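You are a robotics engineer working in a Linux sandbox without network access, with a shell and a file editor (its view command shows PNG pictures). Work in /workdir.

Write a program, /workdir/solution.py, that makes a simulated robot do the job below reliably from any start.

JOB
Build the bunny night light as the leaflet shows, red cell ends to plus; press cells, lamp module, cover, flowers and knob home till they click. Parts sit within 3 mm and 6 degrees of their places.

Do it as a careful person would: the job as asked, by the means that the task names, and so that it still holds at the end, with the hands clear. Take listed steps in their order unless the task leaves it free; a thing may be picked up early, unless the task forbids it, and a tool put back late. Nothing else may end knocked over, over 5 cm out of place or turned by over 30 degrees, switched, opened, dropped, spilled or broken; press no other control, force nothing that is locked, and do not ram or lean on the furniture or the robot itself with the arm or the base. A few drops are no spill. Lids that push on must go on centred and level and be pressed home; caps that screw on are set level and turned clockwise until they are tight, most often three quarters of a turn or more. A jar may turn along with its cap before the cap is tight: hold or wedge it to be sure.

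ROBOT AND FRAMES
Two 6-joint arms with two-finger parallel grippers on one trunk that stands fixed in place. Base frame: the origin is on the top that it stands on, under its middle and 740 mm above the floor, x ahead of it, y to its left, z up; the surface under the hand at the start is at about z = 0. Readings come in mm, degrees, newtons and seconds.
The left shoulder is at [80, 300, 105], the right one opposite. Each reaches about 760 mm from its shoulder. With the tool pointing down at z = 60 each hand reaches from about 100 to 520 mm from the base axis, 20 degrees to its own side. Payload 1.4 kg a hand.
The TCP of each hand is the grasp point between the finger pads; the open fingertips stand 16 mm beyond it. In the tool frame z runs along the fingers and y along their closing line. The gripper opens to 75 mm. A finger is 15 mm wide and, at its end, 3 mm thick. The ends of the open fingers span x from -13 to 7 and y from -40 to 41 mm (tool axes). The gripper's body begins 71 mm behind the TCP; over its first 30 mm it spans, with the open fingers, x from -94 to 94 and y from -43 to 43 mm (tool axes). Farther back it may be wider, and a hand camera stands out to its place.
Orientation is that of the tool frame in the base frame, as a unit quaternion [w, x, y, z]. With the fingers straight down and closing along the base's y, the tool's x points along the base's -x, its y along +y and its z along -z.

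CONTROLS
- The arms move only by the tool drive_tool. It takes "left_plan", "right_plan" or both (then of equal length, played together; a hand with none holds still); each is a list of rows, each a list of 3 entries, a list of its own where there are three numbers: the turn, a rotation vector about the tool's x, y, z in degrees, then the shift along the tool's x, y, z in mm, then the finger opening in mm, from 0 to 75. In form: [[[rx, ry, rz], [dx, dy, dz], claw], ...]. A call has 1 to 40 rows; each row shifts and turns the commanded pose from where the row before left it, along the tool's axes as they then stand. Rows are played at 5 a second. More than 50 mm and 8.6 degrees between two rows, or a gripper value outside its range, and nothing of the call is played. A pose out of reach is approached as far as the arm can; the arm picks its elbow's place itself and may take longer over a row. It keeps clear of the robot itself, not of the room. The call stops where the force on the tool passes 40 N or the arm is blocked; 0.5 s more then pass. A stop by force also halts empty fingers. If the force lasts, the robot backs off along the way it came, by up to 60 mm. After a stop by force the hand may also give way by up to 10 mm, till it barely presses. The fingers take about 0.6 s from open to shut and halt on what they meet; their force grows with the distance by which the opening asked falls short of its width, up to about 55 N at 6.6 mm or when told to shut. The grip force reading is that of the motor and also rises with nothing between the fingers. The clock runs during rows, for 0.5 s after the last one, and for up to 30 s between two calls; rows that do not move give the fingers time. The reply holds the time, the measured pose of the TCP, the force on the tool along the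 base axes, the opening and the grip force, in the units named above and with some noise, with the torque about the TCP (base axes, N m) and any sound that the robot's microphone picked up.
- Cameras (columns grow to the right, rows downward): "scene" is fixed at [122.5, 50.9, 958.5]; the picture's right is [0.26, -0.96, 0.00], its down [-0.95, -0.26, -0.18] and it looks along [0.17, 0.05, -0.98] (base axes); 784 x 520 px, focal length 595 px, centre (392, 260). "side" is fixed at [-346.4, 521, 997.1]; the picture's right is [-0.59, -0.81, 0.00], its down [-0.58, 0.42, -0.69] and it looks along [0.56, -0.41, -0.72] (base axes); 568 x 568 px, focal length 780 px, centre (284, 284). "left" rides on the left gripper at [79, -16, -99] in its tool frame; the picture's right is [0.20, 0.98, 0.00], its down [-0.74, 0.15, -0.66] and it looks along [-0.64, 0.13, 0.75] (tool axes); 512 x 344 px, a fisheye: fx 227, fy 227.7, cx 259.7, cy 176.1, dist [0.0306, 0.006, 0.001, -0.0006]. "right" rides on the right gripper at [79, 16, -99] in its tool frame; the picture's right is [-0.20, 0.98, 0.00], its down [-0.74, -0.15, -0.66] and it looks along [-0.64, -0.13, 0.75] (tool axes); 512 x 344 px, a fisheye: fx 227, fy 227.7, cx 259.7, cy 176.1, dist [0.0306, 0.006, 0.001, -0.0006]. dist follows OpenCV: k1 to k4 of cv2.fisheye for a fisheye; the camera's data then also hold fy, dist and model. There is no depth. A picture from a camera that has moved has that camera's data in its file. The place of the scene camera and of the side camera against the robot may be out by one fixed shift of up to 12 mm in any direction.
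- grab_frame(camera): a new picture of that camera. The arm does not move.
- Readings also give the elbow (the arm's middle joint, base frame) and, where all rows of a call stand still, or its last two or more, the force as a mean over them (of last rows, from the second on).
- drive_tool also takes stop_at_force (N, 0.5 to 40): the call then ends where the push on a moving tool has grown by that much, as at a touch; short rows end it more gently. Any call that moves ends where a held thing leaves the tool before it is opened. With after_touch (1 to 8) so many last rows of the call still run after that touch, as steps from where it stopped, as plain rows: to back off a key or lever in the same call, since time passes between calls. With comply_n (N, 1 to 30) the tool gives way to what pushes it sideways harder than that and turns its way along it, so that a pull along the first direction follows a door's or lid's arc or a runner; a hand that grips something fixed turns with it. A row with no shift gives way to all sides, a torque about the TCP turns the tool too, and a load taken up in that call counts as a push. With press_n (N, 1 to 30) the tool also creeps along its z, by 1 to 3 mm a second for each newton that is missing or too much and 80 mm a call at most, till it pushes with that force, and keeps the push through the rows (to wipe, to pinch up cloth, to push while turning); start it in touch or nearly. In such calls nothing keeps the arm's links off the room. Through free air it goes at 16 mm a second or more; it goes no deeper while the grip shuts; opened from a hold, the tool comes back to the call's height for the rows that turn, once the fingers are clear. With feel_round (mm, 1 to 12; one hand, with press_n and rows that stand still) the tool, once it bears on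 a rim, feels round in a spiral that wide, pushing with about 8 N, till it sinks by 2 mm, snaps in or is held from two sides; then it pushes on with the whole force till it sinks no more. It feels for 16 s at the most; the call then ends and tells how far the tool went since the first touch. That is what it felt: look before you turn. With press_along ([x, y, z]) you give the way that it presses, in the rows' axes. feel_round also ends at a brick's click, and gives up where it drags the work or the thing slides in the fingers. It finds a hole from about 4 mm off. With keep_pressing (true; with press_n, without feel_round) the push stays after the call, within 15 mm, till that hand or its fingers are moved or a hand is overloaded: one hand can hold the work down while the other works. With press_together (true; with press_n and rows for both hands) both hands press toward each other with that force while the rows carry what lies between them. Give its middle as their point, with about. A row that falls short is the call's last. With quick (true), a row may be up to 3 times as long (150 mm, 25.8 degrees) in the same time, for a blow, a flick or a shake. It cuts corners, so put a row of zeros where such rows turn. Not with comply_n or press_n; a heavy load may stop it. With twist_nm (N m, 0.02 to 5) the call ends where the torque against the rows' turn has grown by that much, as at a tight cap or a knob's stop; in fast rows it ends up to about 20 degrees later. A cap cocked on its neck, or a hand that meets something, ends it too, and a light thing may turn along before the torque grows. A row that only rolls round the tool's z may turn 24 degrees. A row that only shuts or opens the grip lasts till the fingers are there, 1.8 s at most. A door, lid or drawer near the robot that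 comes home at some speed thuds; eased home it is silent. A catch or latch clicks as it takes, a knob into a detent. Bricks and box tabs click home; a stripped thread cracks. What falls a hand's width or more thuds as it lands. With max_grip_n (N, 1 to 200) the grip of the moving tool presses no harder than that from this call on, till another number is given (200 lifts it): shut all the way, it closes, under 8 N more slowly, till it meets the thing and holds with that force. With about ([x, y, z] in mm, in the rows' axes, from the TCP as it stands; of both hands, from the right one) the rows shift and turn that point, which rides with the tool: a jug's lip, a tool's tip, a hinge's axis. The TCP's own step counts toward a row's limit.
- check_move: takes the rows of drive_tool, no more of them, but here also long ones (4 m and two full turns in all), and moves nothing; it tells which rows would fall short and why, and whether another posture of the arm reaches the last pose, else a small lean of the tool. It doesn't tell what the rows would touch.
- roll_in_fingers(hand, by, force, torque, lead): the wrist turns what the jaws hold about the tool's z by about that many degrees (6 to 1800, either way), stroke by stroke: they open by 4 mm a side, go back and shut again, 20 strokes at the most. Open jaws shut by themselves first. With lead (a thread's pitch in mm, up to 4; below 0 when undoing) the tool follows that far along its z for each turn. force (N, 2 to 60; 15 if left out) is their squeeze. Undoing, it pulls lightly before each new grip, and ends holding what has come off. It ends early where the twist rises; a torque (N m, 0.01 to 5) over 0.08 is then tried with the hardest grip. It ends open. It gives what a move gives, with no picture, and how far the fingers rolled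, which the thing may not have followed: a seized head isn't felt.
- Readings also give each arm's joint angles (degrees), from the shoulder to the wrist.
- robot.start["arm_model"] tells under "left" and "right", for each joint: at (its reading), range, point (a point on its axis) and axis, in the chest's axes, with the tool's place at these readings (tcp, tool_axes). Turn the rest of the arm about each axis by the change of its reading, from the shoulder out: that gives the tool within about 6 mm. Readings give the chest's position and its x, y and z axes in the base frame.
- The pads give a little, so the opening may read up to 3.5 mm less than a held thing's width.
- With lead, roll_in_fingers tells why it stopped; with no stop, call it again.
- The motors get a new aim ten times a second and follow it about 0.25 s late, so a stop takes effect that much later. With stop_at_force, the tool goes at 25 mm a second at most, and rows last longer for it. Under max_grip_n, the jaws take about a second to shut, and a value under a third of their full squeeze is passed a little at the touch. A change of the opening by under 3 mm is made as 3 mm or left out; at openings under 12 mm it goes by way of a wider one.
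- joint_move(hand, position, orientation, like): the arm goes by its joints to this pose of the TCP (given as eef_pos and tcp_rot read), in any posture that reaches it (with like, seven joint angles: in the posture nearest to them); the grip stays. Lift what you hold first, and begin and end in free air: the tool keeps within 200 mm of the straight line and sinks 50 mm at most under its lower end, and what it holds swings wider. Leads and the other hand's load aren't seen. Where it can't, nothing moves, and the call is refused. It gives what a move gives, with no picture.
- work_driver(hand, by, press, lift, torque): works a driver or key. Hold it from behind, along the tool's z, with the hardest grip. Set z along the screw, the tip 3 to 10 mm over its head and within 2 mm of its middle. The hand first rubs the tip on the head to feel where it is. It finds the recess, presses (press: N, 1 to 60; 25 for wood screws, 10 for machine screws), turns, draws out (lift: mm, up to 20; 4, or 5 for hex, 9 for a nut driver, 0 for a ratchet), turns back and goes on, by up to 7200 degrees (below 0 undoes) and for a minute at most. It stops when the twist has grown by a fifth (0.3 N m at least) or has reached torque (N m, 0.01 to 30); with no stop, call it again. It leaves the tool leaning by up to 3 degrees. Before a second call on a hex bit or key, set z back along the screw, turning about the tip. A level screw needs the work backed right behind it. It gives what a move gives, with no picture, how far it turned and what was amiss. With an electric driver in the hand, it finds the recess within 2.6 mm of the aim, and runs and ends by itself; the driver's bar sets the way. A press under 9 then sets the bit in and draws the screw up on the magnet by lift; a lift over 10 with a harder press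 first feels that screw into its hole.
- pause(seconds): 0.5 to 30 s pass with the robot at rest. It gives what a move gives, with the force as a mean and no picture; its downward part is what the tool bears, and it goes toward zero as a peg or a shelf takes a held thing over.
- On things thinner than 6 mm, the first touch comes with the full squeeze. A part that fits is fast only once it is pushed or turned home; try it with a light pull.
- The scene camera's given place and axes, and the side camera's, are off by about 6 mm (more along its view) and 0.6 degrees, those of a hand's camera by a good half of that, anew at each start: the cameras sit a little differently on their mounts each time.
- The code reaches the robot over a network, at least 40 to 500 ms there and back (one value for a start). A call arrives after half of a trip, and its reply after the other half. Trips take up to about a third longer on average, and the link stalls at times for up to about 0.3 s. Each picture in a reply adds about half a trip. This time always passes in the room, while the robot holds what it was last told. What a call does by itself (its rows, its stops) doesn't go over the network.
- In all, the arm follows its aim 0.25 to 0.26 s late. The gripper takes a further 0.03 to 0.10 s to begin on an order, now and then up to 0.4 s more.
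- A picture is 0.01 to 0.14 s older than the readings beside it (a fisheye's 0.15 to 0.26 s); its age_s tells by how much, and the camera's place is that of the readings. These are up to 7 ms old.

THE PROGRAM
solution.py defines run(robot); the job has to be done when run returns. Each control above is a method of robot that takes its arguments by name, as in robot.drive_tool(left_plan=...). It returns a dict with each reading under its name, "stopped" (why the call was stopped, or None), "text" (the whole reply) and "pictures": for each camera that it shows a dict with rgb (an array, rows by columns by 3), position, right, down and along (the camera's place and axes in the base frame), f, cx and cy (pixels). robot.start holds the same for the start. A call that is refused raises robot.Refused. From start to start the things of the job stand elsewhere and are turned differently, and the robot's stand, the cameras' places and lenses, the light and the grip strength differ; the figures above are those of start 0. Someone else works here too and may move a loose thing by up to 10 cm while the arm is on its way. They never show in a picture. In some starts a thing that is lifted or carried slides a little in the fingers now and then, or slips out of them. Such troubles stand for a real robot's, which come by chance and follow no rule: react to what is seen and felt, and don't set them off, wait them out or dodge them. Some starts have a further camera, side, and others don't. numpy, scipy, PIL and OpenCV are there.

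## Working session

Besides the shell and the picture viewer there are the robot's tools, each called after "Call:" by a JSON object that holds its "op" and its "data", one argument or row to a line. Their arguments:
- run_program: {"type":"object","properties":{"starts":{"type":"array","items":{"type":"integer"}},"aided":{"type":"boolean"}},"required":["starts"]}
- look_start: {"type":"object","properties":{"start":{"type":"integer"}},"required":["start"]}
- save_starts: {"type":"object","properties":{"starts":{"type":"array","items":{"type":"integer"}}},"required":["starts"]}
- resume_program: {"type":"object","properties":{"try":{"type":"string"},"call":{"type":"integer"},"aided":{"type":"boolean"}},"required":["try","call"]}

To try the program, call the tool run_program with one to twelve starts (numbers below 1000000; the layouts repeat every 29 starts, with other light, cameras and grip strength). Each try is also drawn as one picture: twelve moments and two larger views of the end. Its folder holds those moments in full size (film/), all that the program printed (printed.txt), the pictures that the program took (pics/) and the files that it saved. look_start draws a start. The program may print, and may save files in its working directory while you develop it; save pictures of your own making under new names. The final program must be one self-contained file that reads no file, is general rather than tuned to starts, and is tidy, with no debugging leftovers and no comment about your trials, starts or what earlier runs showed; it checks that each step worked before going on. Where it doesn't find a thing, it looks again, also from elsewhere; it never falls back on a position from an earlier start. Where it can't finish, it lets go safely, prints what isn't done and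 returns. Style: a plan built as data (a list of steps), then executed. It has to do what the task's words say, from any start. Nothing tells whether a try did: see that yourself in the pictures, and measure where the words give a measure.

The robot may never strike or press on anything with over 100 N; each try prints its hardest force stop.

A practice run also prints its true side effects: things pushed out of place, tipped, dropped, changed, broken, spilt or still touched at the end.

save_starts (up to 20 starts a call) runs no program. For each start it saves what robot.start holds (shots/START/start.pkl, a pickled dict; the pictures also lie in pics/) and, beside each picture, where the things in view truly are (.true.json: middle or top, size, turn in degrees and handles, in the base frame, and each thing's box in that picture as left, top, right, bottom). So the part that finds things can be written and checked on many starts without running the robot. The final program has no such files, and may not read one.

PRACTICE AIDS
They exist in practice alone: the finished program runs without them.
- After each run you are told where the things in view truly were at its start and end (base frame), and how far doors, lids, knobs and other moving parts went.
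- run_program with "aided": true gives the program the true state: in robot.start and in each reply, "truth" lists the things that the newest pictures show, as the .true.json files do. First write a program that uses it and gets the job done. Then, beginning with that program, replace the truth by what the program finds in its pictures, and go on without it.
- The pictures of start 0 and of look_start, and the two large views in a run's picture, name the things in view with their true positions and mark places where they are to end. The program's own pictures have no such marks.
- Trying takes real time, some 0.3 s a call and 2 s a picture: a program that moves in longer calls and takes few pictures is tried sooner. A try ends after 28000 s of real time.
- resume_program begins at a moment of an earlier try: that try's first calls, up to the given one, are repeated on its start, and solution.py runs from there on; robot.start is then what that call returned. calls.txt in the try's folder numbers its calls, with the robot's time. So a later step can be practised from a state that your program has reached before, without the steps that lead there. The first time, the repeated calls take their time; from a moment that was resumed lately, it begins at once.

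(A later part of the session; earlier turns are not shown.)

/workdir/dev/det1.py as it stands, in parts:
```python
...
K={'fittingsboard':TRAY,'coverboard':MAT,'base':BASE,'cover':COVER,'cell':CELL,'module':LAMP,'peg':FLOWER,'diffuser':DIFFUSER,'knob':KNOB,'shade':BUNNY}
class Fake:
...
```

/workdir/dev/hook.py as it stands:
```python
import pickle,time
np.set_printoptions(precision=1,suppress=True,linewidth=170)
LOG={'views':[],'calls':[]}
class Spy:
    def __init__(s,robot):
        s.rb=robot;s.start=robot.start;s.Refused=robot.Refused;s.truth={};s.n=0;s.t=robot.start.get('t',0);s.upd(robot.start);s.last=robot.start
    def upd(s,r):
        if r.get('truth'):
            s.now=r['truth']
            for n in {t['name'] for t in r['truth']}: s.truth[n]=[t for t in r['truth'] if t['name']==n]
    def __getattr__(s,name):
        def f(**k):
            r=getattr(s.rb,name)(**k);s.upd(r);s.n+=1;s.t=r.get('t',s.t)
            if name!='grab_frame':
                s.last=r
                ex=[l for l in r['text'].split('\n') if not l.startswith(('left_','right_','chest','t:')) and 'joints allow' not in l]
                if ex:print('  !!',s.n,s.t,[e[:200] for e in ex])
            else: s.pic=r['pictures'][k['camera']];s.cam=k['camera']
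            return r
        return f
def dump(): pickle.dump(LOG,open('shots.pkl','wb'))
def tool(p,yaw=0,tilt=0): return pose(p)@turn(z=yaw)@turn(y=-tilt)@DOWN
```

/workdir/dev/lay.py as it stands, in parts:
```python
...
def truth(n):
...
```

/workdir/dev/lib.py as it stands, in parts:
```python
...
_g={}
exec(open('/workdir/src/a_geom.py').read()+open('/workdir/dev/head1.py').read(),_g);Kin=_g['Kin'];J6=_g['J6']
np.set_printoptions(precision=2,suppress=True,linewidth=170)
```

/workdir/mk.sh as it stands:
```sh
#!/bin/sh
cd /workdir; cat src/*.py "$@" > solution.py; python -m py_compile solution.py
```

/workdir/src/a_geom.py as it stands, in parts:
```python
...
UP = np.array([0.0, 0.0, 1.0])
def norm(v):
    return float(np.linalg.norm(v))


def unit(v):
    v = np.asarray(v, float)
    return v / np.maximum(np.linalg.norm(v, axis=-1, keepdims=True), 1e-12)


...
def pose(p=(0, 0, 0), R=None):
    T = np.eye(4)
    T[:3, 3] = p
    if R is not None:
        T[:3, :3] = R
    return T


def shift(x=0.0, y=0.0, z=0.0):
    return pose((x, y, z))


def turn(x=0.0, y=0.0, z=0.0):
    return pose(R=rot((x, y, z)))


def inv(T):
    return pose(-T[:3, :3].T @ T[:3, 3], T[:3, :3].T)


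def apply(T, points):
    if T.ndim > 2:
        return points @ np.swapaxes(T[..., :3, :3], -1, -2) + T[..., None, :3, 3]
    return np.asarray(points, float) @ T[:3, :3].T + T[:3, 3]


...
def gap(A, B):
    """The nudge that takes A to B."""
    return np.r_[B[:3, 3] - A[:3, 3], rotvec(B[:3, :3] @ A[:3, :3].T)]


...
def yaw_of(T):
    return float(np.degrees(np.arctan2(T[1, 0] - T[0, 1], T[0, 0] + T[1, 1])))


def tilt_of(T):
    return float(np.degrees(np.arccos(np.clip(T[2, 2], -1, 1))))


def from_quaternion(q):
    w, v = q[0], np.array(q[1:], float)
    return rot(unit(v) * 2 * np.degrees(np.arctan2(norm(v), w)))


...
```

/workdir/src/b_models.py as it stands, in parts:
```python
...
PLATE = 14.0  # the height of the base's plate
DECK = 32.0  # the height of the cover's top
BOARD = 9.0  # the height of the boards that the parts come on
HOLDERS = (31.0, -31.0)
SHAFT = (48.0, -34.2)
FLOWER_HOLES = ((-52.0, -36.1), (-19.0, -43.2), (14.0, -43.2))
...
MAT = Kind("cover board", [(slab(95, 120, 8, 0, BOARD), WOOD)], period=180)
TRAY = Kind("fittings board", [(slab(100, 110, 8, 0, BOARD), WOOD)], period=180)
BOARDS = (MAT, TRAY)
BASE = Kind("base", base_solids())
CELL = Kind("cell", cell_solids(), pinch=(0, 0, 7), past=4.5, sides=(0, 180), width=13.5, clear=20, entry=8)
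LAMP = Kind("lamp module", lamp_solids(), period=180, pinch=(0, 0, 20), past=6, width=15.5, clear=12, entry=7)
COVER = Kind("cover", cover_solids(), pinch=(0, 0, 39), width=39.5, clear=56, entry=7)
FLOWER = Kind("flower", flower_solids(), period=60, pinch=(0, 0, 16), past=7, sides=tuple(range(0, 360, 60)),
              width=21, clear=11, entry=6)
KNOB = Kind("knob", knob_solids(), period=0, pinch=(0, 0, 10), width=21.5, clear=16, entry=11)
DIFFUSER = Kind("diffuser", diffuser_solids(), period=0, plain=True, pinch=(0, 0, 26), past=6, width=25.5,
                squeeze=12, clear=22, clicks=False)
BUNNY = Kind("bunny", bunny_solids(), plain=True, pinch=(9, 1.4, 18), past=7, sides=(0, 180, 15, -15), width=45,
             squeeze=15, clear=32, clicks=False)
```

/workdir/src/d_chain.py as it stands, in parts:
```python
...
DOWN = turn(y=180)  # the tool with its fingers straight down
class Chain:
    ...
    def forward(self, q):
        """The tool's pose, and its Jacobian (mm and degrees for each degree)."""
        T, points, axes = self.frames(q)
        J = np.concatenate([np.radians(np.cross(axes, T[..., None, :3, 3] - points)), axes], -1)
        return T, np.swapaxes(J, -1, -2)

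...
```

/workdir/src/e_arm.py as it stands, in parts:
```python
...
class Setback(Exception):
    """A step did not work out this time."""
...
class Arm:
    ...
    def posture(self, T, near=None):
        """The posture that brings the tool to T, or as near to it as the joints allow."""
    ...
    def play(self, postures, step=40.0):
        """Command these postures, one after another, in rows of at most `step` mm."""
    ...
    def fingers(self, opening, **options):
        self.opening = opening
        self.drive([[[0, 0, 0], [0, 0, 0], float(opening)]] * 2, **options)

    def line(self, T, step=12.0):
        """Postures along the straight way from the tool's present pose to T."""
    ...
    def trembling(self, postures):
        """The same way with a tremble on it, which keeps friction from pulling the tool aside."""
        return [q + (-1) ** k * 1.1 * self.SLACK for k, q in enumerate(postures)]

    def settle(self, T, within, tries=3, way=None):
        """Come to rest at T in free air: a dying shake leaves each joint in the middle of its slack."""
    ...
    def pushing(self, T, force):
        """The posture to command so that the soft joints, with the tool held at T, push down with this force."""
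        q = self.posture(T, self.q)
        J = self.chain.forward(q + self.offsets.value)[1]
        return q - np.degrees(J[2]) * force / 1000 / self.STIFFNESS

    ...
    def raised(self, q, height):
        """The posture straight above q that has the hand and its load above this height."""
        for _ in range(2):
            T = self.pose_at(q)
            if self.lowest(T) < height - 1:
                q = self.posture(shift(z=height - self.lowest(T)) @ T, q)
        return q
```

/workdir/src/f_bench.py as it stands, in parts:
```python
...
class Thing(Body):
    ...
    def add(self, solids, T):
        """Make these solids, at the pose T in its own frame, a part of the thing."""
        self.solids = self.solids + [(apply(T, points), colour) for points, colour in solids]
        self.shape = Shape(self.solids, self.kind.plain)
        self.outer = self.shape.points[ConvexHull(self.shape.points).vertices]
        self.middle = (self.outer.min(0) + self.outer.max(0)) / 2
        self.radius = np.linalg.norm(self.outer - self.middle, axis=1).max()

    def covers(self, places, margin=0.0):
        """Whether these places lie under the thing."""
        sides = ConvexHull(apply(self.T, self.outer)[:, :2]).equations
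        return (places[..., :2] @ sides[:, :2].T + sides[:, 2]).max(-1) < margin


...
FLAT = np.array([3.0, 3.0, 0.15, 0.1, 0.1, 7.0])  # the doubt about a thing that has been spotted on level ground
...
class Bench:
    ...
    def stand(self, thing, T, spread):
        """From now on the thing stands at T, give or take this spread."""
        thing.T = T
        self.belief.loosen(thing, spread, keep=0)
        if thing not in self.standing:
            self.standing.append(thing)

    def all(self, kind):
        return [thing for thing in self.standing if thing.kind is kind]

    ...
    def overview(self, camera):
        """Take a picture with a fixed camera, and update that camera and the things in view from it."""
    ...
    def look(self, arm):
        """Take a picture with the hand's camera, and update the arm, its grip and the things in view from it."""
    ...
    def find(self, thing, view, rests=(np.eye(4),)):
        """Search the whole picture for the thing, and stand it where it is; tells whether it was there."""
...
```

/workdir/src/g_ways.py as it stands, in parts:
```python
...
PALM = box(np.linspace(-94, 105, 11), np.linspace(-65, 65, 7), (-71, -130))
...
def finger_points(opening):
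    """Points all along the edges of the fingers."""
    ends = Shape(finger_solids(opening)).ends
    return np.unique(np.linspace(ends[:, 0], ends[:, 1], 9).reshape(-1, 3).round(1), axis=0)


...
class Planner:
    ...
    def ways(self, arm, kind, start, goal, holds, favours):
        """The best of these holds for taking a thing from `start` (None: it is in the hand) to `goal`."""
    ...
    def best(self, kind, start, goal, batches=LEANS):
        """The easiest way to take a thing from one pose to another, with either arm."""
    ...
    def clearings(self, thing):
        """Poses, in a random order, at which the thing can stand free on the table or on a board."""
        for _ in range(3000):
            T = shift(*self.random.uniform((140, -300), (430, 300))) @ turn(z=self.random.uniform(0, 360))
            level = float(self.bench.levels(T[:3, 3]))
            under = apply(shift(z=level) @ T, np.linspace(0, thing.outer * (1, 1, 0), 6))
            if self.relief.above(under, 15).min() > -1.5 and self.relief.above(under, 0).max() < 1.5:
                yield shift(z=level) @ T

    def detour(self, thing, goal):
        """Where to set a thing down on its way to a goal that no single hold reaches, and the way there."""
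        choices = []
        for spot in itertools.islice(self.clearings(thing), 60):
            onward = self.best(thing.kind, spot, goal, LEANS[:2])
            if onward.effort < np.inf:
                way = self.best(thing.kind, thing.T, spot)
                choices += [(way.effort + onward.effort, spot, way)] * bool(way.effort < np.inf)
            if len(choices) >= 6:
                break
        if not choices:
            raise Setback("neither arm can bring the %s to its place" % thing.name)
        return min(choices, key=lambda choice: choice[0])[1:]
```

View /workdir/dev/v.png

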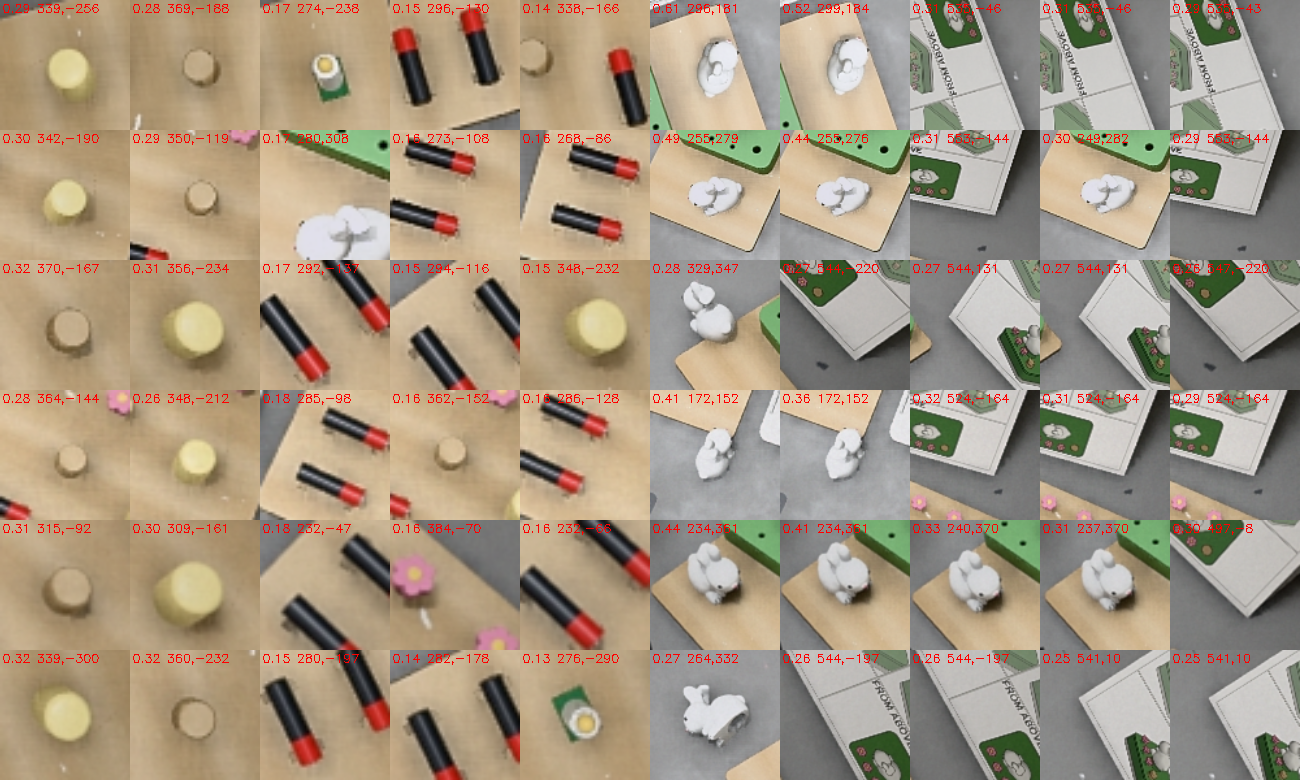

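```bash
cd /workdir && cat > src/h_skills.py <<'E'


# ----------------------------------------------------------------------------
# Skills.
# ----------------------------------------------------------------------------

KIT = (TRAY, MAT, BASE, COVER, CELL, CELL, LAMP, FLOWER, FLOWER, FLOWER, DIFFUSER, KNOB, BUNNY)  # easiest to find first
OUTWARD = {"left": 1, "right": -1}
LOOKOUTS = ((230, 60), (350, 60), (350, 230), (220, 200), (330, 380), (200, 400))
FEELS = ((0, 0), (0, 0), (1.2, 0), (-1.2, 0), (0, 1.2), (0, -1.2))  # where a part is tried, about its aim
PRESSES = (14, 22, 30)  # N
TOUCH = 2.5  # N


class Builder(Bench):
    def __init__(self, robot):
        super().__init__(robot)
        self.loose, self.random = [Thing(kind) for kind in KIT], np.random.default_rng(0)
        self.base, self.busy = self.loose[KIT.index(BASE)], self.arms["right"]

    def route(self, arm, goal):
        """Postures that lead to the goal over everything on the way."""
        way = np.linspace(arm.q, goal, int(np.abs(goal - arm.q).max() / 8) + 2)
        track, reach, height = arm.chain.forward(way)[0][:, :2, 3], 60 + (arm.load.radius if arm.load else 0), BOARD
        for thing in self.loose:
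            if thing not in self.standing:
                height = max(height, 90 * (thing is not arm.load))
            elif thing.covers(track, reach).any():
                height = max(height, apply(thing.T, thing.outer)[:, 2].max())
        return [arm.raised(q, height + 15) for q in way] + [goal]

    def park(self, arm):
        """Swing an arm out of the way; with a load it stays over the table."""
        s = OUTWARD[arm.side]
        goal = arm.posture(shift(180, 500 * s, 190) @ turn(z=60 * s) @ turn(y=-20) @ DOWN)
        if arm.load:
            goal = self.route(arm, np.r_[10 * s, arm.q[1:]])[-2]
        if np.abs(goal - arm.q).max() > 8:
            arm.play(self.route(arm, goal) + [goal])

    def employ(self, arm):
        for other in self.arms.values():
            if other is not arm:
                self.park(other)
        self.busy = arm

    def views(self):
        """Pictures of the table from ever more places."""
        for arm in self.arms.values():
            self.park(arm)
        for camera in self.cameras:
            yield self.overview(camera)
        for arm in [self.busy] if self.busy.load else self.arms.values():
            self.employ(arm)
            for x, y in LOOKOUTS:
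                T = shift(x, y * OUTWARD[arm.side], 150) @ turn(y=-10) @ DOWN
                arm.settle(T, 10, 1, self.route(arm, arm.posture(T)))
                yield self.look(arm)

    def survey(self, wanted):
        """Find what isn't known to stand anywhere, and look further till the wanted kinds are there."""
        for view in self.views():
            for thing in self.loose:
                if thing in self.standing and thing.edges >= 20 and thing.seen < 0.25:
                    self.standing.remove(thing)
            for thing in self.loose:
                if thing not in self.standing and thing is not self.busy.load:
                    self.find(thing, view)
            if all(self.all(kind) for kind in wanted):
                return
        raise Setback("the %s is nowhere to be seen" % next(kind.name for kind in wanted if not self.all(kind)))

    def approach(self, arm, thing, T):
        """Go to T, and make sure from there that the thing is still in its place."""
        arm.settle(T, 10, 1, self.route(arm, arm.posture(T)))
        view = self.look(arm)
        if not thing.sighted:
            self.standing.remove(thing)
            self.find(thing, view)
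            raise Setback("the %s is not where it was" % thing.name)

    def home_in(self, arm, where, within):
        """Move and look by turns till the tool is at where(), which follows what is seen."""
        for _ in range(3):
            if norm(gap(where(), arm.T)[:3] * (1, 1, 0.5)) < within:
                break
            arm.settle(where(), 0.7 * within)
            self.look(arm)

    def withdraw(self, arm, height):
        """Go up by this much, square to the fingers' closing line."""
        arm.play(arm.line(pose(height * upward(arm.T)) @ arm.T, 8))

    def pick(self, part, way):
        arm, kind = way.arm, part.kind

        def at(up):
            return pose(up * upward(part.T @ way.hold)) @ part.T @ way.hold

        self.employ(arm)
        arm.opening, over = kind.opening, apply(part.T, part.outer)[:, 2].max() - at(0)[2, 3] + 26
        self.approach(arm, part, at(over))
        self.home_in(arm, lambda: at(over), 3)
        self.home_in(arm, lambda: at(0), 1.5)
        arm.fingers(0, max_grip_n=kind.squeeze)
        self.standing.remove(part)
        if abs(arm.width - kind.width) > 4:
            raise Setback("the fingers did not close on the %s" % part.name)
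        arm.load, arm.grip = part, inv(arm.T) @ part.T
        arm.grip[1, 3] -= apply(arm.grip, kind.pinch)[1]
        self.withdraw(arm, 16)

    def let_go(self, arm):
        """Open the fingers and take them up and away from the load, which stays where it is."""
        part, T = arm.load, arm.T @ arm.grip
        arm.fingers(min(75.0, arm.width + 9))
        arm.load = None
        self.stand(part, T, [1.5, 1.5, 1, 2, 2, 3])
        self.withdraw(arm, apply(T, part.outer)[:, 2].max() - arm.T[2, 3] + 26)

    def rest_on(self, arm, T):
        """Bear lightly on what holds the tool at T; gives how far above T the tool stays."""
        arm.play(list(arm.pushing(T, TOUCH) + arm.SHAKE), 10)
        return arm.T[2, 3] - T[2, 3]

    def press(self, arm, at, entry):
        """Press ever harder till the load clicks home; tells whether it did."""
        clicks, force = arm.clicks, TOUCH
        for limit in PRESSES:
            forces = np.linspace(force, limit, 9 if force == TOUCH else 4)[1:]
            way, force = [arm.pushing(at(entry * max(0, 1 - f / PRESSES[0])), f) for f in forces], limit
            arm.play(arm.trembling(way) + way[-1:] * 2, 10)
            if arm.clicks > clicks:
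                break
        return arm.clicks > clicks

    def ease(self, arm, at, entry):
        """Let the load sink into its place; tells whether it got there."""
        for start, end in ((entry, entry - 6), (entry - 6, 0)):
            arm.play(arm.trembling([arm.pushing(at(up), TOUCH) for up in np.linspace(start, end, 6)]))
            if self.rest_on(arm, at(end)) > 3:
                return False
        return True

    def insert(self, arm, seat):
        """Bring the load home in its seat on the base."""
        kind, aside = arm.load.kind, np.zeros(2)

        def at(up):
            return shift(*aside, up) @ self.base.T @ seat @ inv(arm.grip)

        T = at(kind.clear + 8)
        if kind is COVER:  # it hides the base from the hand's camera
            beside = [pose(s * unit(T[:3, 1] * (1, 1, 0))) @ T for s in (-100, 100)]
            T = min(beside, key=lambda T: norm(T[:3, 3] - arm.chain.points[0]))
        self.approach(arm, self.base, T)
        for aside in FEELS:
            self.home_in(arm, lambda: at(kind.clear), 1.0)
            clicks = arm.clicks
            arm.settle(at(kind.entry + 3.5), 0.5, 2, arm.trembling(arm.line(at(kind.entry + 3.5), 3)))
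            self.rest_on(arm, at(kind.entry))
            home = arm.clicks > clicks or (self.press if kind.clicks else self.ease)(arm, at, kind.entry)
            if home:
                self.rest_on(arm, at(0))
                return
            arm.play([arm.posture(at(kind.entry + 3.5), arm.q)], 8)
        raise Setback("the %s would not go home" % kind.name)

    def set_down(self, arm, spot):
        """Stand the load on a free spot."""
        def at(up):
            return shift(z=up) @ spot @ inv(arm.grip)

        arm.settle(at(20), 10, 1, self.route(arm, arm.posture(at(20))))
        self.look(arm)
        arm.settle(at(4), 2)
        self.rest_on(arm, at(0))
        self.let_go(arm)

    def fetch(self, step, whim):
        """Have a part for this step in a hand that can seat it; gives the turn with which it will go in."""
        while True:
            if not self.all(BASE) or not (self.busy.load or self.all(step.kind)):
                self.survey([BASE] if self.busy.load else [BASE, step.kind])
            planner, goal, arm = Planner(self, self.random, whim), self.base.T @ step.seat, self.busy
            if arm.load:
                way = planner.ways(arm, step.kind, None, goal, inv(arm.grip)[None], 0)
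                if way.effort < np.inf:
                    return way.spin
                raise Setback("cannot seat")
            way, part = min(((planner.best(step.kind, part.T, goal), part) for part in self.all(step.kind)),
                            key=lambda choice: choice[0].effort)
            if way.effort < np.inf:
                self.pick(part, way)
                return way.spin
            spot, way = planner.detour(part, goal)
            self.pick(part, way)
            self.set_down(way.arm, spot @ way.spin)

    def fit_part(self, step, whim):
        seat = step.seat @ self.fetch(step, whim)
        arm, part = self.busy, self.busy.load
        self.insert(arm, seat)
        self.let_go(arm)
        self.look(arm)
        self.standing.remove(part)
        self.loose.remove(part)
        self.base.add(part.solids, seat)

    def recover(self):
        """Get the working hand into free air."""
        arm = self.busy
        if not arm.load:
            arm.fingers(min(75.0, max(arm.width + 9, arm.opening)))
        self.withdraw(arm, 25)

    def perform(self, step):
        """Carry out one step of the plan; tells whether it was done."""
        for attempt in range(ATTEMPTS):
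            try:
                if attempt:
                    self.recover()
                self.fit_part(step, 4.0 * attempt)
                return True
            except (Setback, self.robot.Refused) as setback:
                print("%s: %s" % (step.name, setback))
        return False
E
cat > src/i_plan.py <<'E'


# ----------------------------------------------------------------------------
# The plan: the leaflet's steps, each with its part and that part's pose in the base's frame.
# ----------------------------------------------------------------------------

@dataclass
class Step:
    name: str
    kind: Kind
    seat: np.ndarray


ATTEMPTS = 8
PLAN = [
    Step("first cell", CELL, shift(0, HOLDERS[0], PLATE + 4)),
    Step("second cell", CELL, shift(0, HOLDERS[1], PLATE + 4)),
    Step("lamp module", LAMP, shift(z=PLATE + 9.5)),
    Step("cover", COVER, shift(z=PLATE)),
    Step("first flower", FLOWER, shift(*FLOWER_HOLES[0], PLATE + DECK)),
    Step("second flower", FLOWER, shift(*FLOWER_HOLES[1], PLATE + DECK)),
    Step("third flower", FLOWER, shift(*FLOWER_HOLES[2], PLATE + DECK)),
    Step("knob", KNOB, shift(*SHAFT, PLATE + DECK + 1)),
    Step("diffuser", DIFFUSER, shift(z=PLATE + DECK)),
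    Step("bunny", BUNNY, shift(-10, -1, PLATE + 45.5)),
]


def run(robot):
    builder = Builder(robot)
    done = list(itertools.takewhile(builder.perform, PLAN))
    for arm in builder.arms.values():
        builder.park(arm)
    if len(done) < len(PLAN):
        print("Not done: " + ", ".join(step.name for step in PLAN[len(done):]))
    else:
        print("The night light is built.")
E
python - <<'E'
p='/workdir/src/a_geom.py';s=open(p).read()
s=s.replace('''def from_quaternion(q):''','''def upward(T):
    """The direction nearest to straight up that is square to a pose's y axis."""
    return unit(UP - T[2, 1] * T[:3, 1])


def from_quaternion(q):''');open(p,'w').write(s)
p='/workdir/src/b_models.py';s=open(p).read()
s=s.replace("squeeze=12, clear=22, clicks=False","squeeze=12, clear=22, entry=13.5, clicks=False").replace("squeeze=15, clear=32, clicks=False","squeeze=15, clear=32, entry=21, clicks=False");open(p,'w').write(s)
E
cat > dev/plan0.py <<'E'
from det1 import *
def truebench(n):
    t=truth(n);b=Builder(Fake(pickle.load(open(f'../shots/{n}/start.pkl','rb'))));used={}
    for k,kind in K.items():
        for th,x in zip([l for l in b.loose if l.kind is kind],t.get(k,[])):
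            z=0 if kind in BOARDS+(BASE,) else max(x['foot_top_z'][0],0) if kind in(COVER,BUNNY) else 9
            b.stand(th,shift(*x['centre'][:2],z)@turn(z=x['yaw']),FLAT)
    return b,t
def lean(T):return f'{yaw_of(T@inv(DOWN)):.0f}/{np.degrees(np.arcsin(T[2,0])):.0f}'
if __name__=='__main__':
  for n in map(int,sys.argv[1:]):
    b,t=truebench(n);s=f'{n:2d} ';t0=time.time();lf=t['leaflet'][0];Lf=inv(shift(*lf['centre'][:2])@turn(z=lf['yaw']));worst=99
    for st in PLAN:
        if not b.all(st.kind):s+='NA ';continue
        P=Planner(b,b.random,0);goal=b.base.T@st.seat
        way,part=min(((P.best(st.kind,p.T,goal),p) for p in b.all(st.kind)),key=lambda c:c[0].effort)
        if way.effort==np.inf:
            try:spot,w=P.detour(part,goal);s+=f'[{w.arm.side[0]}{w.effort:.0f}@{spot[0,3]:.0f},{spot[1,3]:.0f}]';part.T=spot@w.spin;way=Planner(b,b.random,0).best(st.kind,part.T,goal)
            except Setback:s+='FAIL ';continue
        p=apply(Lf@part.T@way.hold,np.vstack([PALM,finger_points(75)]));m=np.abs(p[:,0])<215
        if m.any():worst=min(worst,(-96+p[m,2]*.45-p[m,1]).min())
        s+=f'{st.kind.name[:3]}{way.arm.side[0].upper()}{way.effort:.0f}({np.degrees(np.arcsin((part.T@way.hold)[2,0])):.0f}) '
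        b.busy=way.arm;b.standing.remove(part);b.base.add(part.solids,st.seat@way.spin)
    print(s,f'leaf {worst:.0f} {time.time()-t0:.0f}s',flush=True)
E
cd dev; export OMP_NUM_THREADS=1; python plan0.py $(seq 0 14) > o1 2>&1 & python plan0.py $(seq 15 28) > o2 2>&1; wait; cat o1 o2
```

```text
 0 celR3(-0) celR2(-0) lamR0(-0) covL6(-0) floR6(-0) floR2(-0) floR0(-0) knoR0(-0) difR1(-0) bunL6(-0)  leaf 47 3s
 1 celR13(-0) celR2(-0) lamR0(-0) covL6(-0) floR11(-0) floR10(-10) floR2(-0) knoR0(-0) difR3(-0) bunL4(-0)  leaf 41 3s
 2 celR2(-0) celR2(-0) lamR0(-0) covL6(-0) floR4(-0) floR1(-0) floR0(-0) knoR0(-0) difR0(-0) bunR10(-10)  leaf 43 2s
 3 celR2(-0) celR2(-0) lamR0(-0) covL7(-0) floR4(-0) floR0(-0) floR0(-0) knoR0(-0) difR0(-0) bunL14(-10)  leaf 30 2s
 4 celR15(-10) celR13(-0) lamR2(-0) covL6(-0) floL20(-20) floR15(-10) floR10(-10) knoR0(-0) difR10(-0) bunL4(-0)  leaf 71 3s
 5 celR2(-0) celR2(-0) lamR0(-0) covL6(-0) floR5(-0) floR1(-0) floR0(-0) knoR0(-0) difR0(-0) bunR10(-0)  leaf 23 2s
 6 celL11(-0) celL18(10) lamL0(-0) covL14(-10) floL2(-0) floL8(-0) floR14(-10) knoR0(-0) difR5(-0) bunL4(-0)  leaf 73 3s
 7 celR3(-0) celR4(-0) lamR0(-0) covL6(-0) floR4(-0) floR0(-0) floR2(-0) knoR0(-0) difR0(-0) bunL5(-0)  leaf 47 3s
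 8 celR10(-0) celR3(-0) lamR0(-0) covL6(-0) floL1(-0) floR10(-0) floR4(-0) knoR0(-0) difR2(-0) bunL31(20)  leaf 62 3s
 9 celR4(-0) celR2(-0) lamR0(-0) [l6@146,-52]covR5(-0) floR2(-0) floR2(-0) floR0(-0) knoR0(-0) difR1(-0) bunL4(-0)  leaf 1 8s
10 celR7(-0) celR2(-0) lamR1(-0) covL18(-10) floR4(-0) floR0(-0) floR1(-0) knoR1(-0) difR8(-0) bunL14(-10)  leaf 99 3s
11 celR15(-10) celR4(-0) lamR0(-0) covL6(-0) floL8(-0) floR14(-10) floR5(-0) knoR0(-0) difR3(-0) FAIL  leaf 26 10s
12 celR2(-0) celR2(-0) lamR0(-0) covL9(-0) floR4(-0) floR0(-0) floR0(-0) knoR0(-0) difR0(-0) bunL9(-0)  leaf 44 2s
13 celR2(-0) celR2(-0) lamR0(-0) covL6(-0) floR4(-0) floR0(-0) floR0(-0) knoR0(-0) difR0(-0) bunL14(-10)  leaf 42 2s
14 celR3(-0) celR2(-0) lamR0(-0) covL6(-0) floR6(-0) floR3(-0) floR0(-0) knoR0(-0) difR1(-0) FAIL  leaf 28 9s
15 celR15(-10) celR3(-0) lamR0(-0) covL6(-0) floR15(-10) floR10(-10) floR2(-0) knoR0(-0) difR4(-0) bunL4(-0)  leaf 52 3s
16 celR15(-10) celR5(-0) lamR0(-0) covL6(-0) floR22(-10) floR10(-10) floR6(-0) knoR0(-0) difR6(-0) FAIL  leaf 71 9s
17 celR2(-0) celR2(-0) lamR0(-0) covL6(-0) floR10(-0) floR10(-10) floR6(-0) knoR0(-0) difR0(-0) bunL4(-0)  leaf 73 3s
18 celR2(-0) celR2(-0) lamR0(-0) covL7(-0) floR6(-0) floR2(-0) floR0(-0) knoR0(-0) difR0(-0) bunR32(-20)  leaf 7 3s
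19 celL6(-0) celL3(-0) lamR5(-0) covL6(-0) floL11(-10) floR14(-10) floR2(-0) knoR0(-0) difR5(-0) [l4@407,81]bunL4(-0)  leaf 3 5s
20 celR15(-10) celR11(-0) lamR1(-0) covL6(-0) floL5(-0) floR14(-10) floR10(-10) knoR0(-0) difR7(-0) bunL4(-0)  leaf 33 3s
21 celR25(-20) celR25(-20) lamL5(-0) covL2(-0) floL10(-10) floL20(-20) floR21(-10) knoR2(-0) difL18(10) FAIL  leaf 60 10s
22 celR2(-0) celR2(-0) lamR0(-0) covL6(-0) floR4(-0) floR0(-0) floR0(-0) knoR0(-0) difR1(-0) bunL6(-0)  leaf 36 3s
23 celR3(-0) celR2(-0) lamR0(-0) covL6(-0) floR5(-0) floR2(-0) floR0(-0) knoR0(-0) difR0(-0) bunL12(-0)  leaf 6 2s
24 celR9(-0) celR2(-0) lamR0(-0) covL6(-0) floR10(-0) floR10(-10) floR2(-0) knoR0(-0) difR1(-0) bunL4(-0)  leaf 54 3s
25 celR11(-0) celR3(-0) lamR0(-0) covL6(-0) floR12(-0) floR10(-10) floR4(-0) knoR0(-0) difR3(-0) bunL5(-0)  leaf 82 3s
26 celR2(-0) celR2(-0) lamR0(-0) covL6(-0) floR4(-0) floR1(-0) floR0(-0) knoR0(-0) difR0(-0) bunL10(-0)  leaf 66 3s
27 celR2(-0) celR2(-0) lamR0(-0) covL16(-0) floR4(-0) floR0(-0) floR0(-0) knoR0(-0) difR0(-0) bunR0(-0)  leaf 92 3s
28 celL6(-0) celL3(-0) lamR5(-0) covL6(-0) floL17(-10) floR12(-0) floR0(-0) knoR0(-0) difR5(-0) bunL14(-0)  leaf 52 3s
```

```bash
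cd /workdir && ls runs/011_start2/pics | head -8; cat runs/011_start2/pics/*_right.json | head -c 600; echo; head -5 runs/011_start2/calls.txt | cut -c1-200; df -h /workdir | tail -1
cat > dev/hook2.py <<'E'
import traceback
TN={'base':'night light base','cell':'battery cell','lamp module':'lamp module','cover':'green lamp cover','flower':'pink flower peg','knob':'wooden dimmer knob','diffuser':'yellow diffuser','bunny':'hollow bunny shade','cover board':'night light cover board','fittings board':'night light fittings board'}
LF=open('log.txt','w');SP=[None]
def log(*a):print(f'{SP[0].n:3d} {SP[0].t:6.1f}',*a,file=LF,flush=True)
_print=print
def print(*a,**k):
    if 'file' in k:return _print(*a,**k)
    log(*a)
    if not str(a[0]).startswith('  !!'):_print(f'[{SP[0].n} {SP[0].t:.0f}s]',*a)
def tru(name,p):
    c=SP[0].truth.get(TN[name])
    if not c:return ''
    x=min(c,key=lambda t:norm(np.array(t['centre'])-p));return f"TRUE {x['centre']} yaw {x['yaw']} tilt {x['tilt']} z {x['foot_top_z']}"
def est(th,T=None):
    T=th.T if T is None else T;p=apply(T,th.middle);return f'{th.name} {p} yaw {yaw_of(T):.1f} tilt {tilt_of(T):.1f} '+tru(th.name,p)
def wrapm(cls,name,after=None,before=None):
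    f=getattr(cls,name)
    def g(s,*a,**k):
        c=before(s,*a) if before else None
        r=f(s,*a,**k)
        if after:after(s,r,c,*a)
        return r
    setattr(cls,name,g)
def snap(b,v,arm=None):
    LOG['views'].append(dict(n=b.robot.n,cam=b.robot.cam,pic=b.robot.pic,T=v.T,things=[(t.name,t.T,t.seen,t.edges,t.solids if t.kind is BASE else None) for t in b.standing],truth=getattr(b.robot,'now',None),
       arms={h:dict(T=a.T,q=a.q,width=a.width,mount=a.mount,load=a.load and a.load.name,grip=a.grip) for h,a in b.arms.items()}))
def a_look(b,v,c,arm):
    snap(b,v,arm);g=f' GRIP {gap(c[1],arm.grip)}' if arm.load and c[1] is not arm.grip else ''
    log(f"  look#{len(LOG['views'])-1} {arm.side[0]} jump",gap(c[0],arm.T),' '.join(f'{t.name[:4]}{t.seen*100:.0f}' for t in b.standing if t.edges>=12),(f'| held {arm.load.seen:.2f}/{arm.load.edges}' if arm.load else '')+g)
wrapm(Bench,'look',a_look,lambda b,arm:(arm.T,arm.grip))
wrapm(Bench,'overview',lambda b,v,c,cam:(snap(b,v),log(f"  {cam}#{len(LOG['views'])-1}",' '.join(f'{t.name[:4]}{t.seen*100:.0f}' for t in b.standing if t.edges>=12))))
wrapm(Bench,'find',lambda b,r,c,th,*a:log('  find',est(th)+f' seen {th.seen:.2f}' if r else th.name+' NONE'))
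wrapm(Builder,'pick',lambda b,r,c,part,way:log('  picked w',way.arm.width,'grip err',gap(inv(way.hold),way.arm.grip)),
      lambda b,part,way:log('PICK',way.arm.side,f'effort {way.effort:.0f} tool {(part.T@way.hold)[:3,2]}',est(part)))
wrapm(Builder,'insert',None,lambda b,arm,seat:(setattr(b,'seat',seat),log('INSERT',est(b.base))))
def rel(b,arm):
    if not hasattr(b,'seat') or not arm.load:return ''
    P=arm.T@arm.grip;return f"off {apply(inv(b.base.T@b.seat),P[:3,3])} ang {gap(b.base.T@b.seat,P)[3:]} F {b.robot.last[arm.side+'_force']} w {arm.width}"
wrapm(Builder,'rest_on',lambda b,r,c,arm,T:log(f'  rest {r:.1f}',rel(b,arm)))
wrapm(Builder,'press',lambda b,r,c,arm,*a:log('  press',r,rel(b,arm)))
wrapm(Builder,'set_down',None,lambda b,arm,spot:log('SET DOWN',spot[:3,3]))
def a_fit(b,r,c,step,whim):
    th=Thing(step.kind);log('DONE',est(th,b.base.T@b.seat),'|',est(b.base))
wrapm(Builder,'fit_part',a_fit)
_run=run
def run(robot):
    SP[0]=Spy(robot)
    try:_run(SP[0])
    finally:log('cpu',time.process_time());dump()
E
sed -i 's/self.random.uniform((140, -300), (430, 300))/self.random.uniform((170, -300), (420, 300))/' src/g_ways.py; ./mk.sh dev/hook.py dev/hook2.py
```

```text
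000_left.json
000_left.png
000_right.json
000_right.png
000_scene.json
000_scene.png
000_side.json
000_side.png
{"position": [320.7, -282.3, 221.3], "right": [0.1827, 0.9832, 0.003], "down": [0.7613, -0.1434, 0.6323], "along": [0.6221, -0.1133, -0.7747], "f": 227.0, "cx": 259.7, "cy": 176.1, "fy": 227.7, "dist": [0.0306, 0.006, 0.001, -0.0006], "model": "fisheye", "age_s": 0.223}{"position": [266.3, -197.1, 183.0], "right": [0.9131, 0.4064, 0.0318], "down": [0.2912, -0.7049, 0.6468], "along": [0.2854, -0.5814, -0.762], "f": 227.0, "cx": 259.7, "cy": 176.1, "fy": 227.7, "dist": [0.0306, 0.006, 0.001, -0.0006], "model": "fisheye", "age_s": 0.221}{"position": [266.9, -197.7, 169.8], "right": [0.9156, 0.399
1 5.4 s drive_tool
2 10.0 s drive_tool
3 10.2 s grab_frame
4 13.3 s drive_tool
5 13.5 s grab_frame
/dev/vda        252G  2.2G   79G   3% /
```

Call:
{"op": "run_program", "data": {
  "starts": [0,3],
  "aided": true
}}

```text
start 0: the program crashed; ended at 44 s after 14 calls; force stops 0; side effects: nl cell2 is still touched; picture: runs/013_start0/film.png
truly, at the start (base frame, mm): night light base middle [306.0, 31.0, 29.0], turned -91.0 degrees; yellow diffuser middle [384.0, -213.0, 27.0], turned -85.0 degrees; hollow bunny shade middle [217.0, 200.0, 47.0], turned -71.0 degrees; battery cell middle [298.0, -117.0, 16.0], turned -87.0 degrees; battery cell middle [343.0, -115.0, 16.0], turned -87.0 degrees; lamp module middle [319.0, -211.0, 25.0], turned -87.0 degrees; green lamp cover middle [381.0, 245.0, 32.0], turned -89.0 degrees; wooden dimmer knob middle [397.0, -147.0, 18.0], turned -87.0 degrees; pink flower peg middle [450.0, -103.0, 16.0], turned -87.0 degrees; pink flower peg middle [454.0, -158.0, 16.0], turned -87.0 degrees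; pink flower peg middle [457.0, -213.0, 16.0], turned -87.0 degrees; night light cover board middle [331.0, 245.0, 5.0], turned -89.0 degrees; night light fittings board middle [376.0, -168.0, 6.0], turned -87.0 degrees; night light leaflet middle [609.0, 37.0, 133.0], turned -82.0 degrees
truly, at the end (base frame, mm): night light base middle [306.0, 31.0, 29.0], turned -91.0 degrees; yellow diffuser middle [384.0, -213.0, 27.0], turned -85.0 degrees; hollow bunny shade middle [217.0, 200.0, 47.0], turned -71.0 degrees; battery cell middle [299.0, -117.0, 16.0], turned -87.0 degrees; battery cell middle [338.0, 33.0, 52.0], turned -91.0 degrees; lamp module middle [319.0, -211.0, 25.0], turned -87.0 degrees; green lamp cover middle [381.0, 245.0, 32.0], turned -89.0 degrees; wooden dimmer knob middle [397.0, -147.0, 18.0], turned -87.0 degrees; pink flower peg middle [451.0, -103.0, 16.0], turned -87.0 degrees; pink flower peg middle [454.0, -158.0, 16.0], turned -87.0 degrees; pink flower peg middle [457.0, -213.0, 16.0], turned -87.0 degrees; night light fittings board middle [377.0, -168.0, 6.0], turned -87.0 degrees; night light cover board middle [331.0, 245.0, 5.0], turned -89.0 degrees; night light leaflet middle [609.0, 37.0, 133.0], turned -82.0 degrees
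Traceback (most recent call last):
  File "solution.py", line 1570, in run
    try:_run(SP[0])
        ~~~~^^^^^^^
  File "solution.py", line 1494, in run
    done = list(itertools.takewhile(builder.perform, PLAN))
  File "solution.py", line 1459, in perform
    self.fit_part(step, 4.0 * attempt)
    ~~~~~~~~~~~~~^^^^^^^^^^^^^^^^^^^^^
  File "solution.py", line 1542, in g
    r=f(s,*a,**k)
  File "solution.py", line 1439, in fit_part
    self.insert(arm, seat)
    ~~~~~~~~~~~^^^^^^^^^^^
  File "solution.py", line 1542, in g
    r=f(s,*a,**k)
  File "solution.py", line 1392, in insert
    self.approach(arm, self.base, T)
    ~~~~~~~~~~~~~^^^^^^^^^^^^^^^^^^^
  File "solution.py", line 1312, in approach
    view = self.look(arm)
  File "solution.py", line 1542, in g
    r=f(s,*a,**k)
  File "solution.py", line 1018, in look
    self.check_grip(arm, view)
    ~~~~~~~~~~~~~~~^^^^^^^^^^^
  File "solution.py", line 1034, in check_grip
    outcomes += [(part.merit * favour, part.T)] * part.sighted
                ~~~~~~~~~~~~~~~~~~~~~~~~~~~~~~~~^~~~~~~~~~~~~~
TypeError: can't multiply sequence by non-int of type 'numpy.bool'

start 3: the program crashed; ended at 44 s after 13 calls; force stops 0; side effects: nl cell1 is still touched; picture: runs/013_start3/film.png
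truly, at the start (base frame, mm): night light base middle [284.0, -41.0, 29.0], turned -95.0 degrees; yellow diffuser middle [306.0, -297.0, 27.0], turned -96.0 degrees; hollow bunny shade middle [277.0, 241.0, 47.0], turned 63.0 degrees; battery cell middle [241.0, -186.0, 16.0], turned -98.0 degrees; battery cell middle [286.0, -193.0, 16.0], turned -98.0 degrees; lamp module middle [242.0, -282.0, 25.0], turned -98.0 degrees; green lamp cover middle [400.0, 151.0, 32.0], turned -100.0 degrees; wooden dimmer knob middle [332.0, -235.0, 18.0], turned -98.0 degrees; pink flower peg middle [393.0, -203.0, 16.0], turned -98.0 degrees; pink flower peg middle [386.0, -258.0, 16.0], turned -98.0 degrees; pink flower peg middle [378.0, -312.0, 16.0], turned -98.0 degrees; night light fittings board middle [308.0, -251.0, 6.0], turned -98.0 degrees; night light cover board middle [350.0, 160.0, 5.0], turned -100.0 degrees; night light leaflet middle [601.0, -130.0, 133.0], turned -100.0 degrees
truly, at the end (base frame, mm): night light base middle [284.0, -41.0, 29.0], turned -95.0 degrees; yellow diffuser middle [306.0, -297.0, 27.0], turned -96.0 degrees; hollow bunny shade middle [277.0, 241.0, 47.0], turned 63.0 degrees; battery cell middle [313.0, -44.0, 50.0], turned -95.0 degrees; battery cell middle [286.0, -193.0, 16.0], turned -98.0 degrees; lamp module middle [243.0, -282.0, 25.0], turned -98.0 degrees; green lamp cover middle [400.0, 151.0, 32.0], turned -100.0 degrees; wooden dimmer knob middle [332.0, -235.0, 18.0], turned -98.0 degrees; pink flower peg middle [393.0, -203.0, 16.0], turned -98.0 degrees; pink flower peg middle [386.0, -258.0, 16.0], turned -98.0 degrees; pink flower peg middle [378.0, -312.0, 16.0], turned -98.0 degrees; night light cover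 board middle [350.0, 160.0, 5.0], turned -100.0 degrees; night light fittings board middle [308.0, -252.0, 6.0], turned -98.0 degrees; night light leaflet middle [601.0, -130.0, 133.0], turned -100.0 degrees
Traceback (most recent call last):
  File "solution.py", line 1570, in run
    try:_run(SP[0])
        ~~~~^^^^^^^
  File "solution.py", line 1494, in run
    done = list(itertools.takewhile(builder.perform, PLAN))
  File "solution.py", line 1459, in perform
    self.fit_part(step, 4.0 * attempt)
    ~~~~~~~~~~~~~^^^^^^^^^^^^^^^^^^^^^
  File "solution.py", line 1542, in g
    r=f(s,*a,**k)
  File "solution.py", line 1439, in fit_part
    self.insert(arm, seat)
    ~~~~~~~~~~~^^^^^^^^^^^
  File "solution.py", line 1542, in g
    r=f(s,*a,**k)
  File "solution.py", line 1392, in insert
    self.approach(arm, self.base, T)
    ~~~~~~~~~~~~~^^^^^^^^^^^^^^^^^^^
  File "solution.py", line 1312, in approach
    view = self.look(arm)
  File "solution.py", line 1542, in g
    r=f(s,*a,**k)
  File "solution.py", line 1018, in look
    self.check_grip(arm, view)
    ~~~~~~~~~~~~~~~^^^^^^^^^^^
  File "solution.py", line 1034, in check_grip
    outcomes += [(part.merit * favour, part.T)] * part.sighted
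                ~~~~~~~~~~~~~~~~~~~~~~~~~~~~~~~~^~~~~~~~~~~~~~
TypeError: can't multiply sequence by non-int of type 'numpy.bool'
```

```bash
cd /workdir && python - <<'E'
p='src/f_bench.py';s=open(p).read()
s=s.replace('''                outcomes += [(part.merit * favour, part.T)] * part.sighted
''','''                if part.sighted:
                    outcomes.append((part.merit * favour, part.T))
''');open(p,'w').write(s)
p='src/g_ways.py';s=open(p).read()
s=s.replace('''                choices += [(way.effort + onward.effort, spot, way)] * bool(way.effort < np.inf)
''','''                if way.effort < np.inf:
                    choices.append((way.effort + onward.effort, spot, way))
''');open(p,'w').write(s)
p='dev/hook2.py';s=open(p).read()
s=s.replace("    finally:log","    except Exception:_print('CRASH',''.join([l for l in traceback.format_exc().splitlines(True) if '~~' not in l and '^^' not in l][-7:]))\n    finally:log");open(p,'w').write(s)
E
cat runs/013_start0/log.txt | cut -c1-210; ./mk.sh dev/hook.py dev/hook2.py
```

```text
  3    9.2   scene#0 
  3    9.2   find fittings board [ 371.5 -168.9    4.5] yaw 93.6 tilt 0.0 TRUE [376.0, -168.0, 6.0] yaw -87.0 tilt 0 z [0.0, 12.0] seen 1.00
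  3    9.2   find cover board [324.1 247.2   4.5] yaw 90.8 tilt 0.0 TRUE [331.0, 245.0, 5.0] yaw -89.0 tilt 0 z [0.0, 9.0] seen 0.85
  3    9.2   find base [300.3  31.4  29. ] yaw -90.5 tilt 0.0 TRUE [306.0, 31.0, 29.0] yaw -91.0 tilt 0 z [0.0, 58.0] seen 0.93
  3    9.2   find cover [374.3 247.3  31.8] yaw -89.1 tilt 0.0 TRUE [381.0, 245.0, 32.0] yaw -89.0 tilt 0 z [9.0, 55.0] seen 0.96
  3    9.2   find cell [ 337.1 -115.4   15.8] yaw -86.5 tilt 0.0 TRUE [343.0, -115.0, 16.0] yaw -87.0 tilt 0 z [9.0, 23.0] seen 0.91
  3    9.2   find cell [ 291.9 -118.1   15.8] yaw -86.8 tilt 0.0 TRUE [298.0, -117.0, 16.0] yaw -87.0 tilt 0 z [9.0, 23.0] seen 0.90
  3    9.2   find lamp module [ 312.8 -212.6   28. ] yaw 93.0 tilt 0.0 TRUE [319.0, -211.0, 25.0] yaw -87.0 tilt 0 z [2.0, 48.0] seen 0.94
  3    9.2   find flower [ 451.7 -213.3   20.4] yaw 34.7 tilt 0.0 TRUE [457.0, -213.0, 16.0] yaw -87.0 tilt 0 z [3.0, 29.0] seen 0.94
  3    9.2   find flower [ 448.2 -158.2   20.4] yaw 37.8 tilt 0.0 TRUE [454.0, -158.0, 16.0] yaw -87.0 tilt 0 z [3.0, 29.0] seen 0.95
  3    9.2   find flower [ 445.  -102.9   20.4] yaw 34.2 tilt 0.0 TRUE [450.0, -103.0, 16.0] yaw -87.0 tilt 0 z [3.0, 29.0] seen 0.85
  3    9.2   find diffuser [ 378.1 -215.2   26.2] yaw 0.5 tilt 0.0 TRUE [384.0, -213.0, 27.0] yaw -85.0 tilt 0 z [9.0, 44.0] seen 0.80
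  3    9.2   find knob [ 391.8 -147.1   17.2] yaw 0.6 tilt 0.0 TRUE [397.0, -147.0, 18.0] yaw -87.0 tilt 0 z [9.0, 26.0] seen 0.79
  3    9.2   find bunny [209.  200.7  49.7] yaw -73.9 tilt 0.0 TRUE [217.0, 200.0, 47.0] yaw -71.0 tilt 0 z [9.0, 86.0] seen 0.94
  3    9.2 PICK right effort 3 tool [ 0. -0. -1.] cell [ 336.9 -115.3   15.8] yaw -86.5 tilt 0.0 TRUE [343.0, -115.0, 16.0] yaw -87.0 tilt 0 z [9.0, 23.0]
  5   27.4   look#1 r jump [-3.4  1.2 -0.2  1.  -0.2 -0.6] fitt100 base42 cell72 cell79 flow79 flow91 flow87 diff100 knob24 
  7   30.7   look#2 r jump [-0.5 -0.   0.3  0.  -0.  -0. ] fitt100 base42 cell66 cell82 flow80 flow87 flow85 diff96 knob11 
 10   36.4   look#3 r jump [ 0.6 -0.5 -0.   0.   0.  -0.1] fitt100 base3 cell54 cell77 flow89 flow77 diff97 knob31 
 12   39.3   picked w 13.0 grip err [ 0.  -0.   0.3  0.1 -0.1  0. ]
 12   39.3 INSERT base [303.9  30.5  29. ] yaw -90.6 tilt 0.0 TRUE [306.0, 31.0, 29.0] yaw -91.0 tilt 0 z [0.0, 58.0]
 14   43.5 cpu 11.73373503
```

Call:
{"op": "run_program", "data": {
  "starts": [0],
  "aided": true
}}

```text
start 0: the program ran to its end; ended at 1255 s after 562 calls; force stops 0; side effects: none; picture: runs/014_start0/film.png
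truly, at the start (base frame, mm): night light base middle [306.0, 31.0, 29.0], turned -91.0 degrees; yellow diffuser middle [384.0, -213.0, 27.0], turned -85.0 degrees; hollow bunny shade middle [217.0, 200.0, 47.0], turned -71.0 degrees; battery cell middle [298.0, -117.0, 16.0], turned -87.0 degrees; battery cell middle [343.0, -115.0, 16.0], turned -87.0 degrees; lamp module middle [319.0, -211.0, 25.0], turned -87.0 degrees; green lamp cover middle [381.0, 245.0, 32.0], turned -89.0 degrees; wooden dimmer knob middle [397.0, -147.0, 18.0], turned -87.0 degrees; pink flower peg middle [450.0, -103.0, 16.0], turned -87.0 degrees; pink flower peg middle [454.0, -158.0, 16.0], turned -87.0 degrees; pink flower peg middle [457.0, -213.0, 16.0], turned -87.0 degrees; night light cover board middle [331.0, 245.0, 5.0], turned -89.0 degrees; night light fittings board middle [376.0, -168.0, 6.0], turned -87.0 degrees; night light leaflet middle [609.0, 37.0, 133.0], turned -82.0 degrees
truly, at the end (base frame, mm): night light base middle [328.0, 57.0, 29.0], turned -88.0 degrees; yellow diffuser middle [320.0, 13.0, 64.0], turned -59.0 degrees; hollow bunny shade middle [329.0, 64.0, 98.0], turned -84.0 degrees; battery cell middle [297.0, 57.0, 25.0], turned -88.0 degrees; battery cell middle [359.0, 58.0, 25.0], turned -88.0 degrees; lamp module middle [328.0, 58.0, 39.0], turned 92.0 degrees; green lamp cover middle [328.0, 57.0, 37.0], turned -88.0 degrees; wooden dimmer knob middle [295.0, 8.0, 56.0], turned 0.0 degrees; pink flower peg middle [285.0, 42.0, 53.0], turned -88.0 degrees; pink flower peg middle [284.0, 75.0, 53.0], turned 91.0 degrees; pink flower peg middle [290.0, 108.0, 53.0], turned 150.0 degrees; night light cover board middle [331.0, 245.0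, 5.0], turned -89.0 degrees; night light fittings board middle [376.0, -168.0, 6.0], turned -87.0 degrees
[185 426s] knob: the knob is not where it was
[264 600s] knob: the knob would not go home
[285 650s] diffuser: row 14 steps farther than a row can; nothing moved
[285 650s] diffuser: row 1 steps farther than a row can; nothing moved
[315 725s] bunny: the bunny is not where it was
[326 748s] bunny: the base is not where it was
[410 929s] bunny: the bunny would not go home
[491 1103s] bunny: the bunny would not go home
[560 1255s] The night light is built.
```

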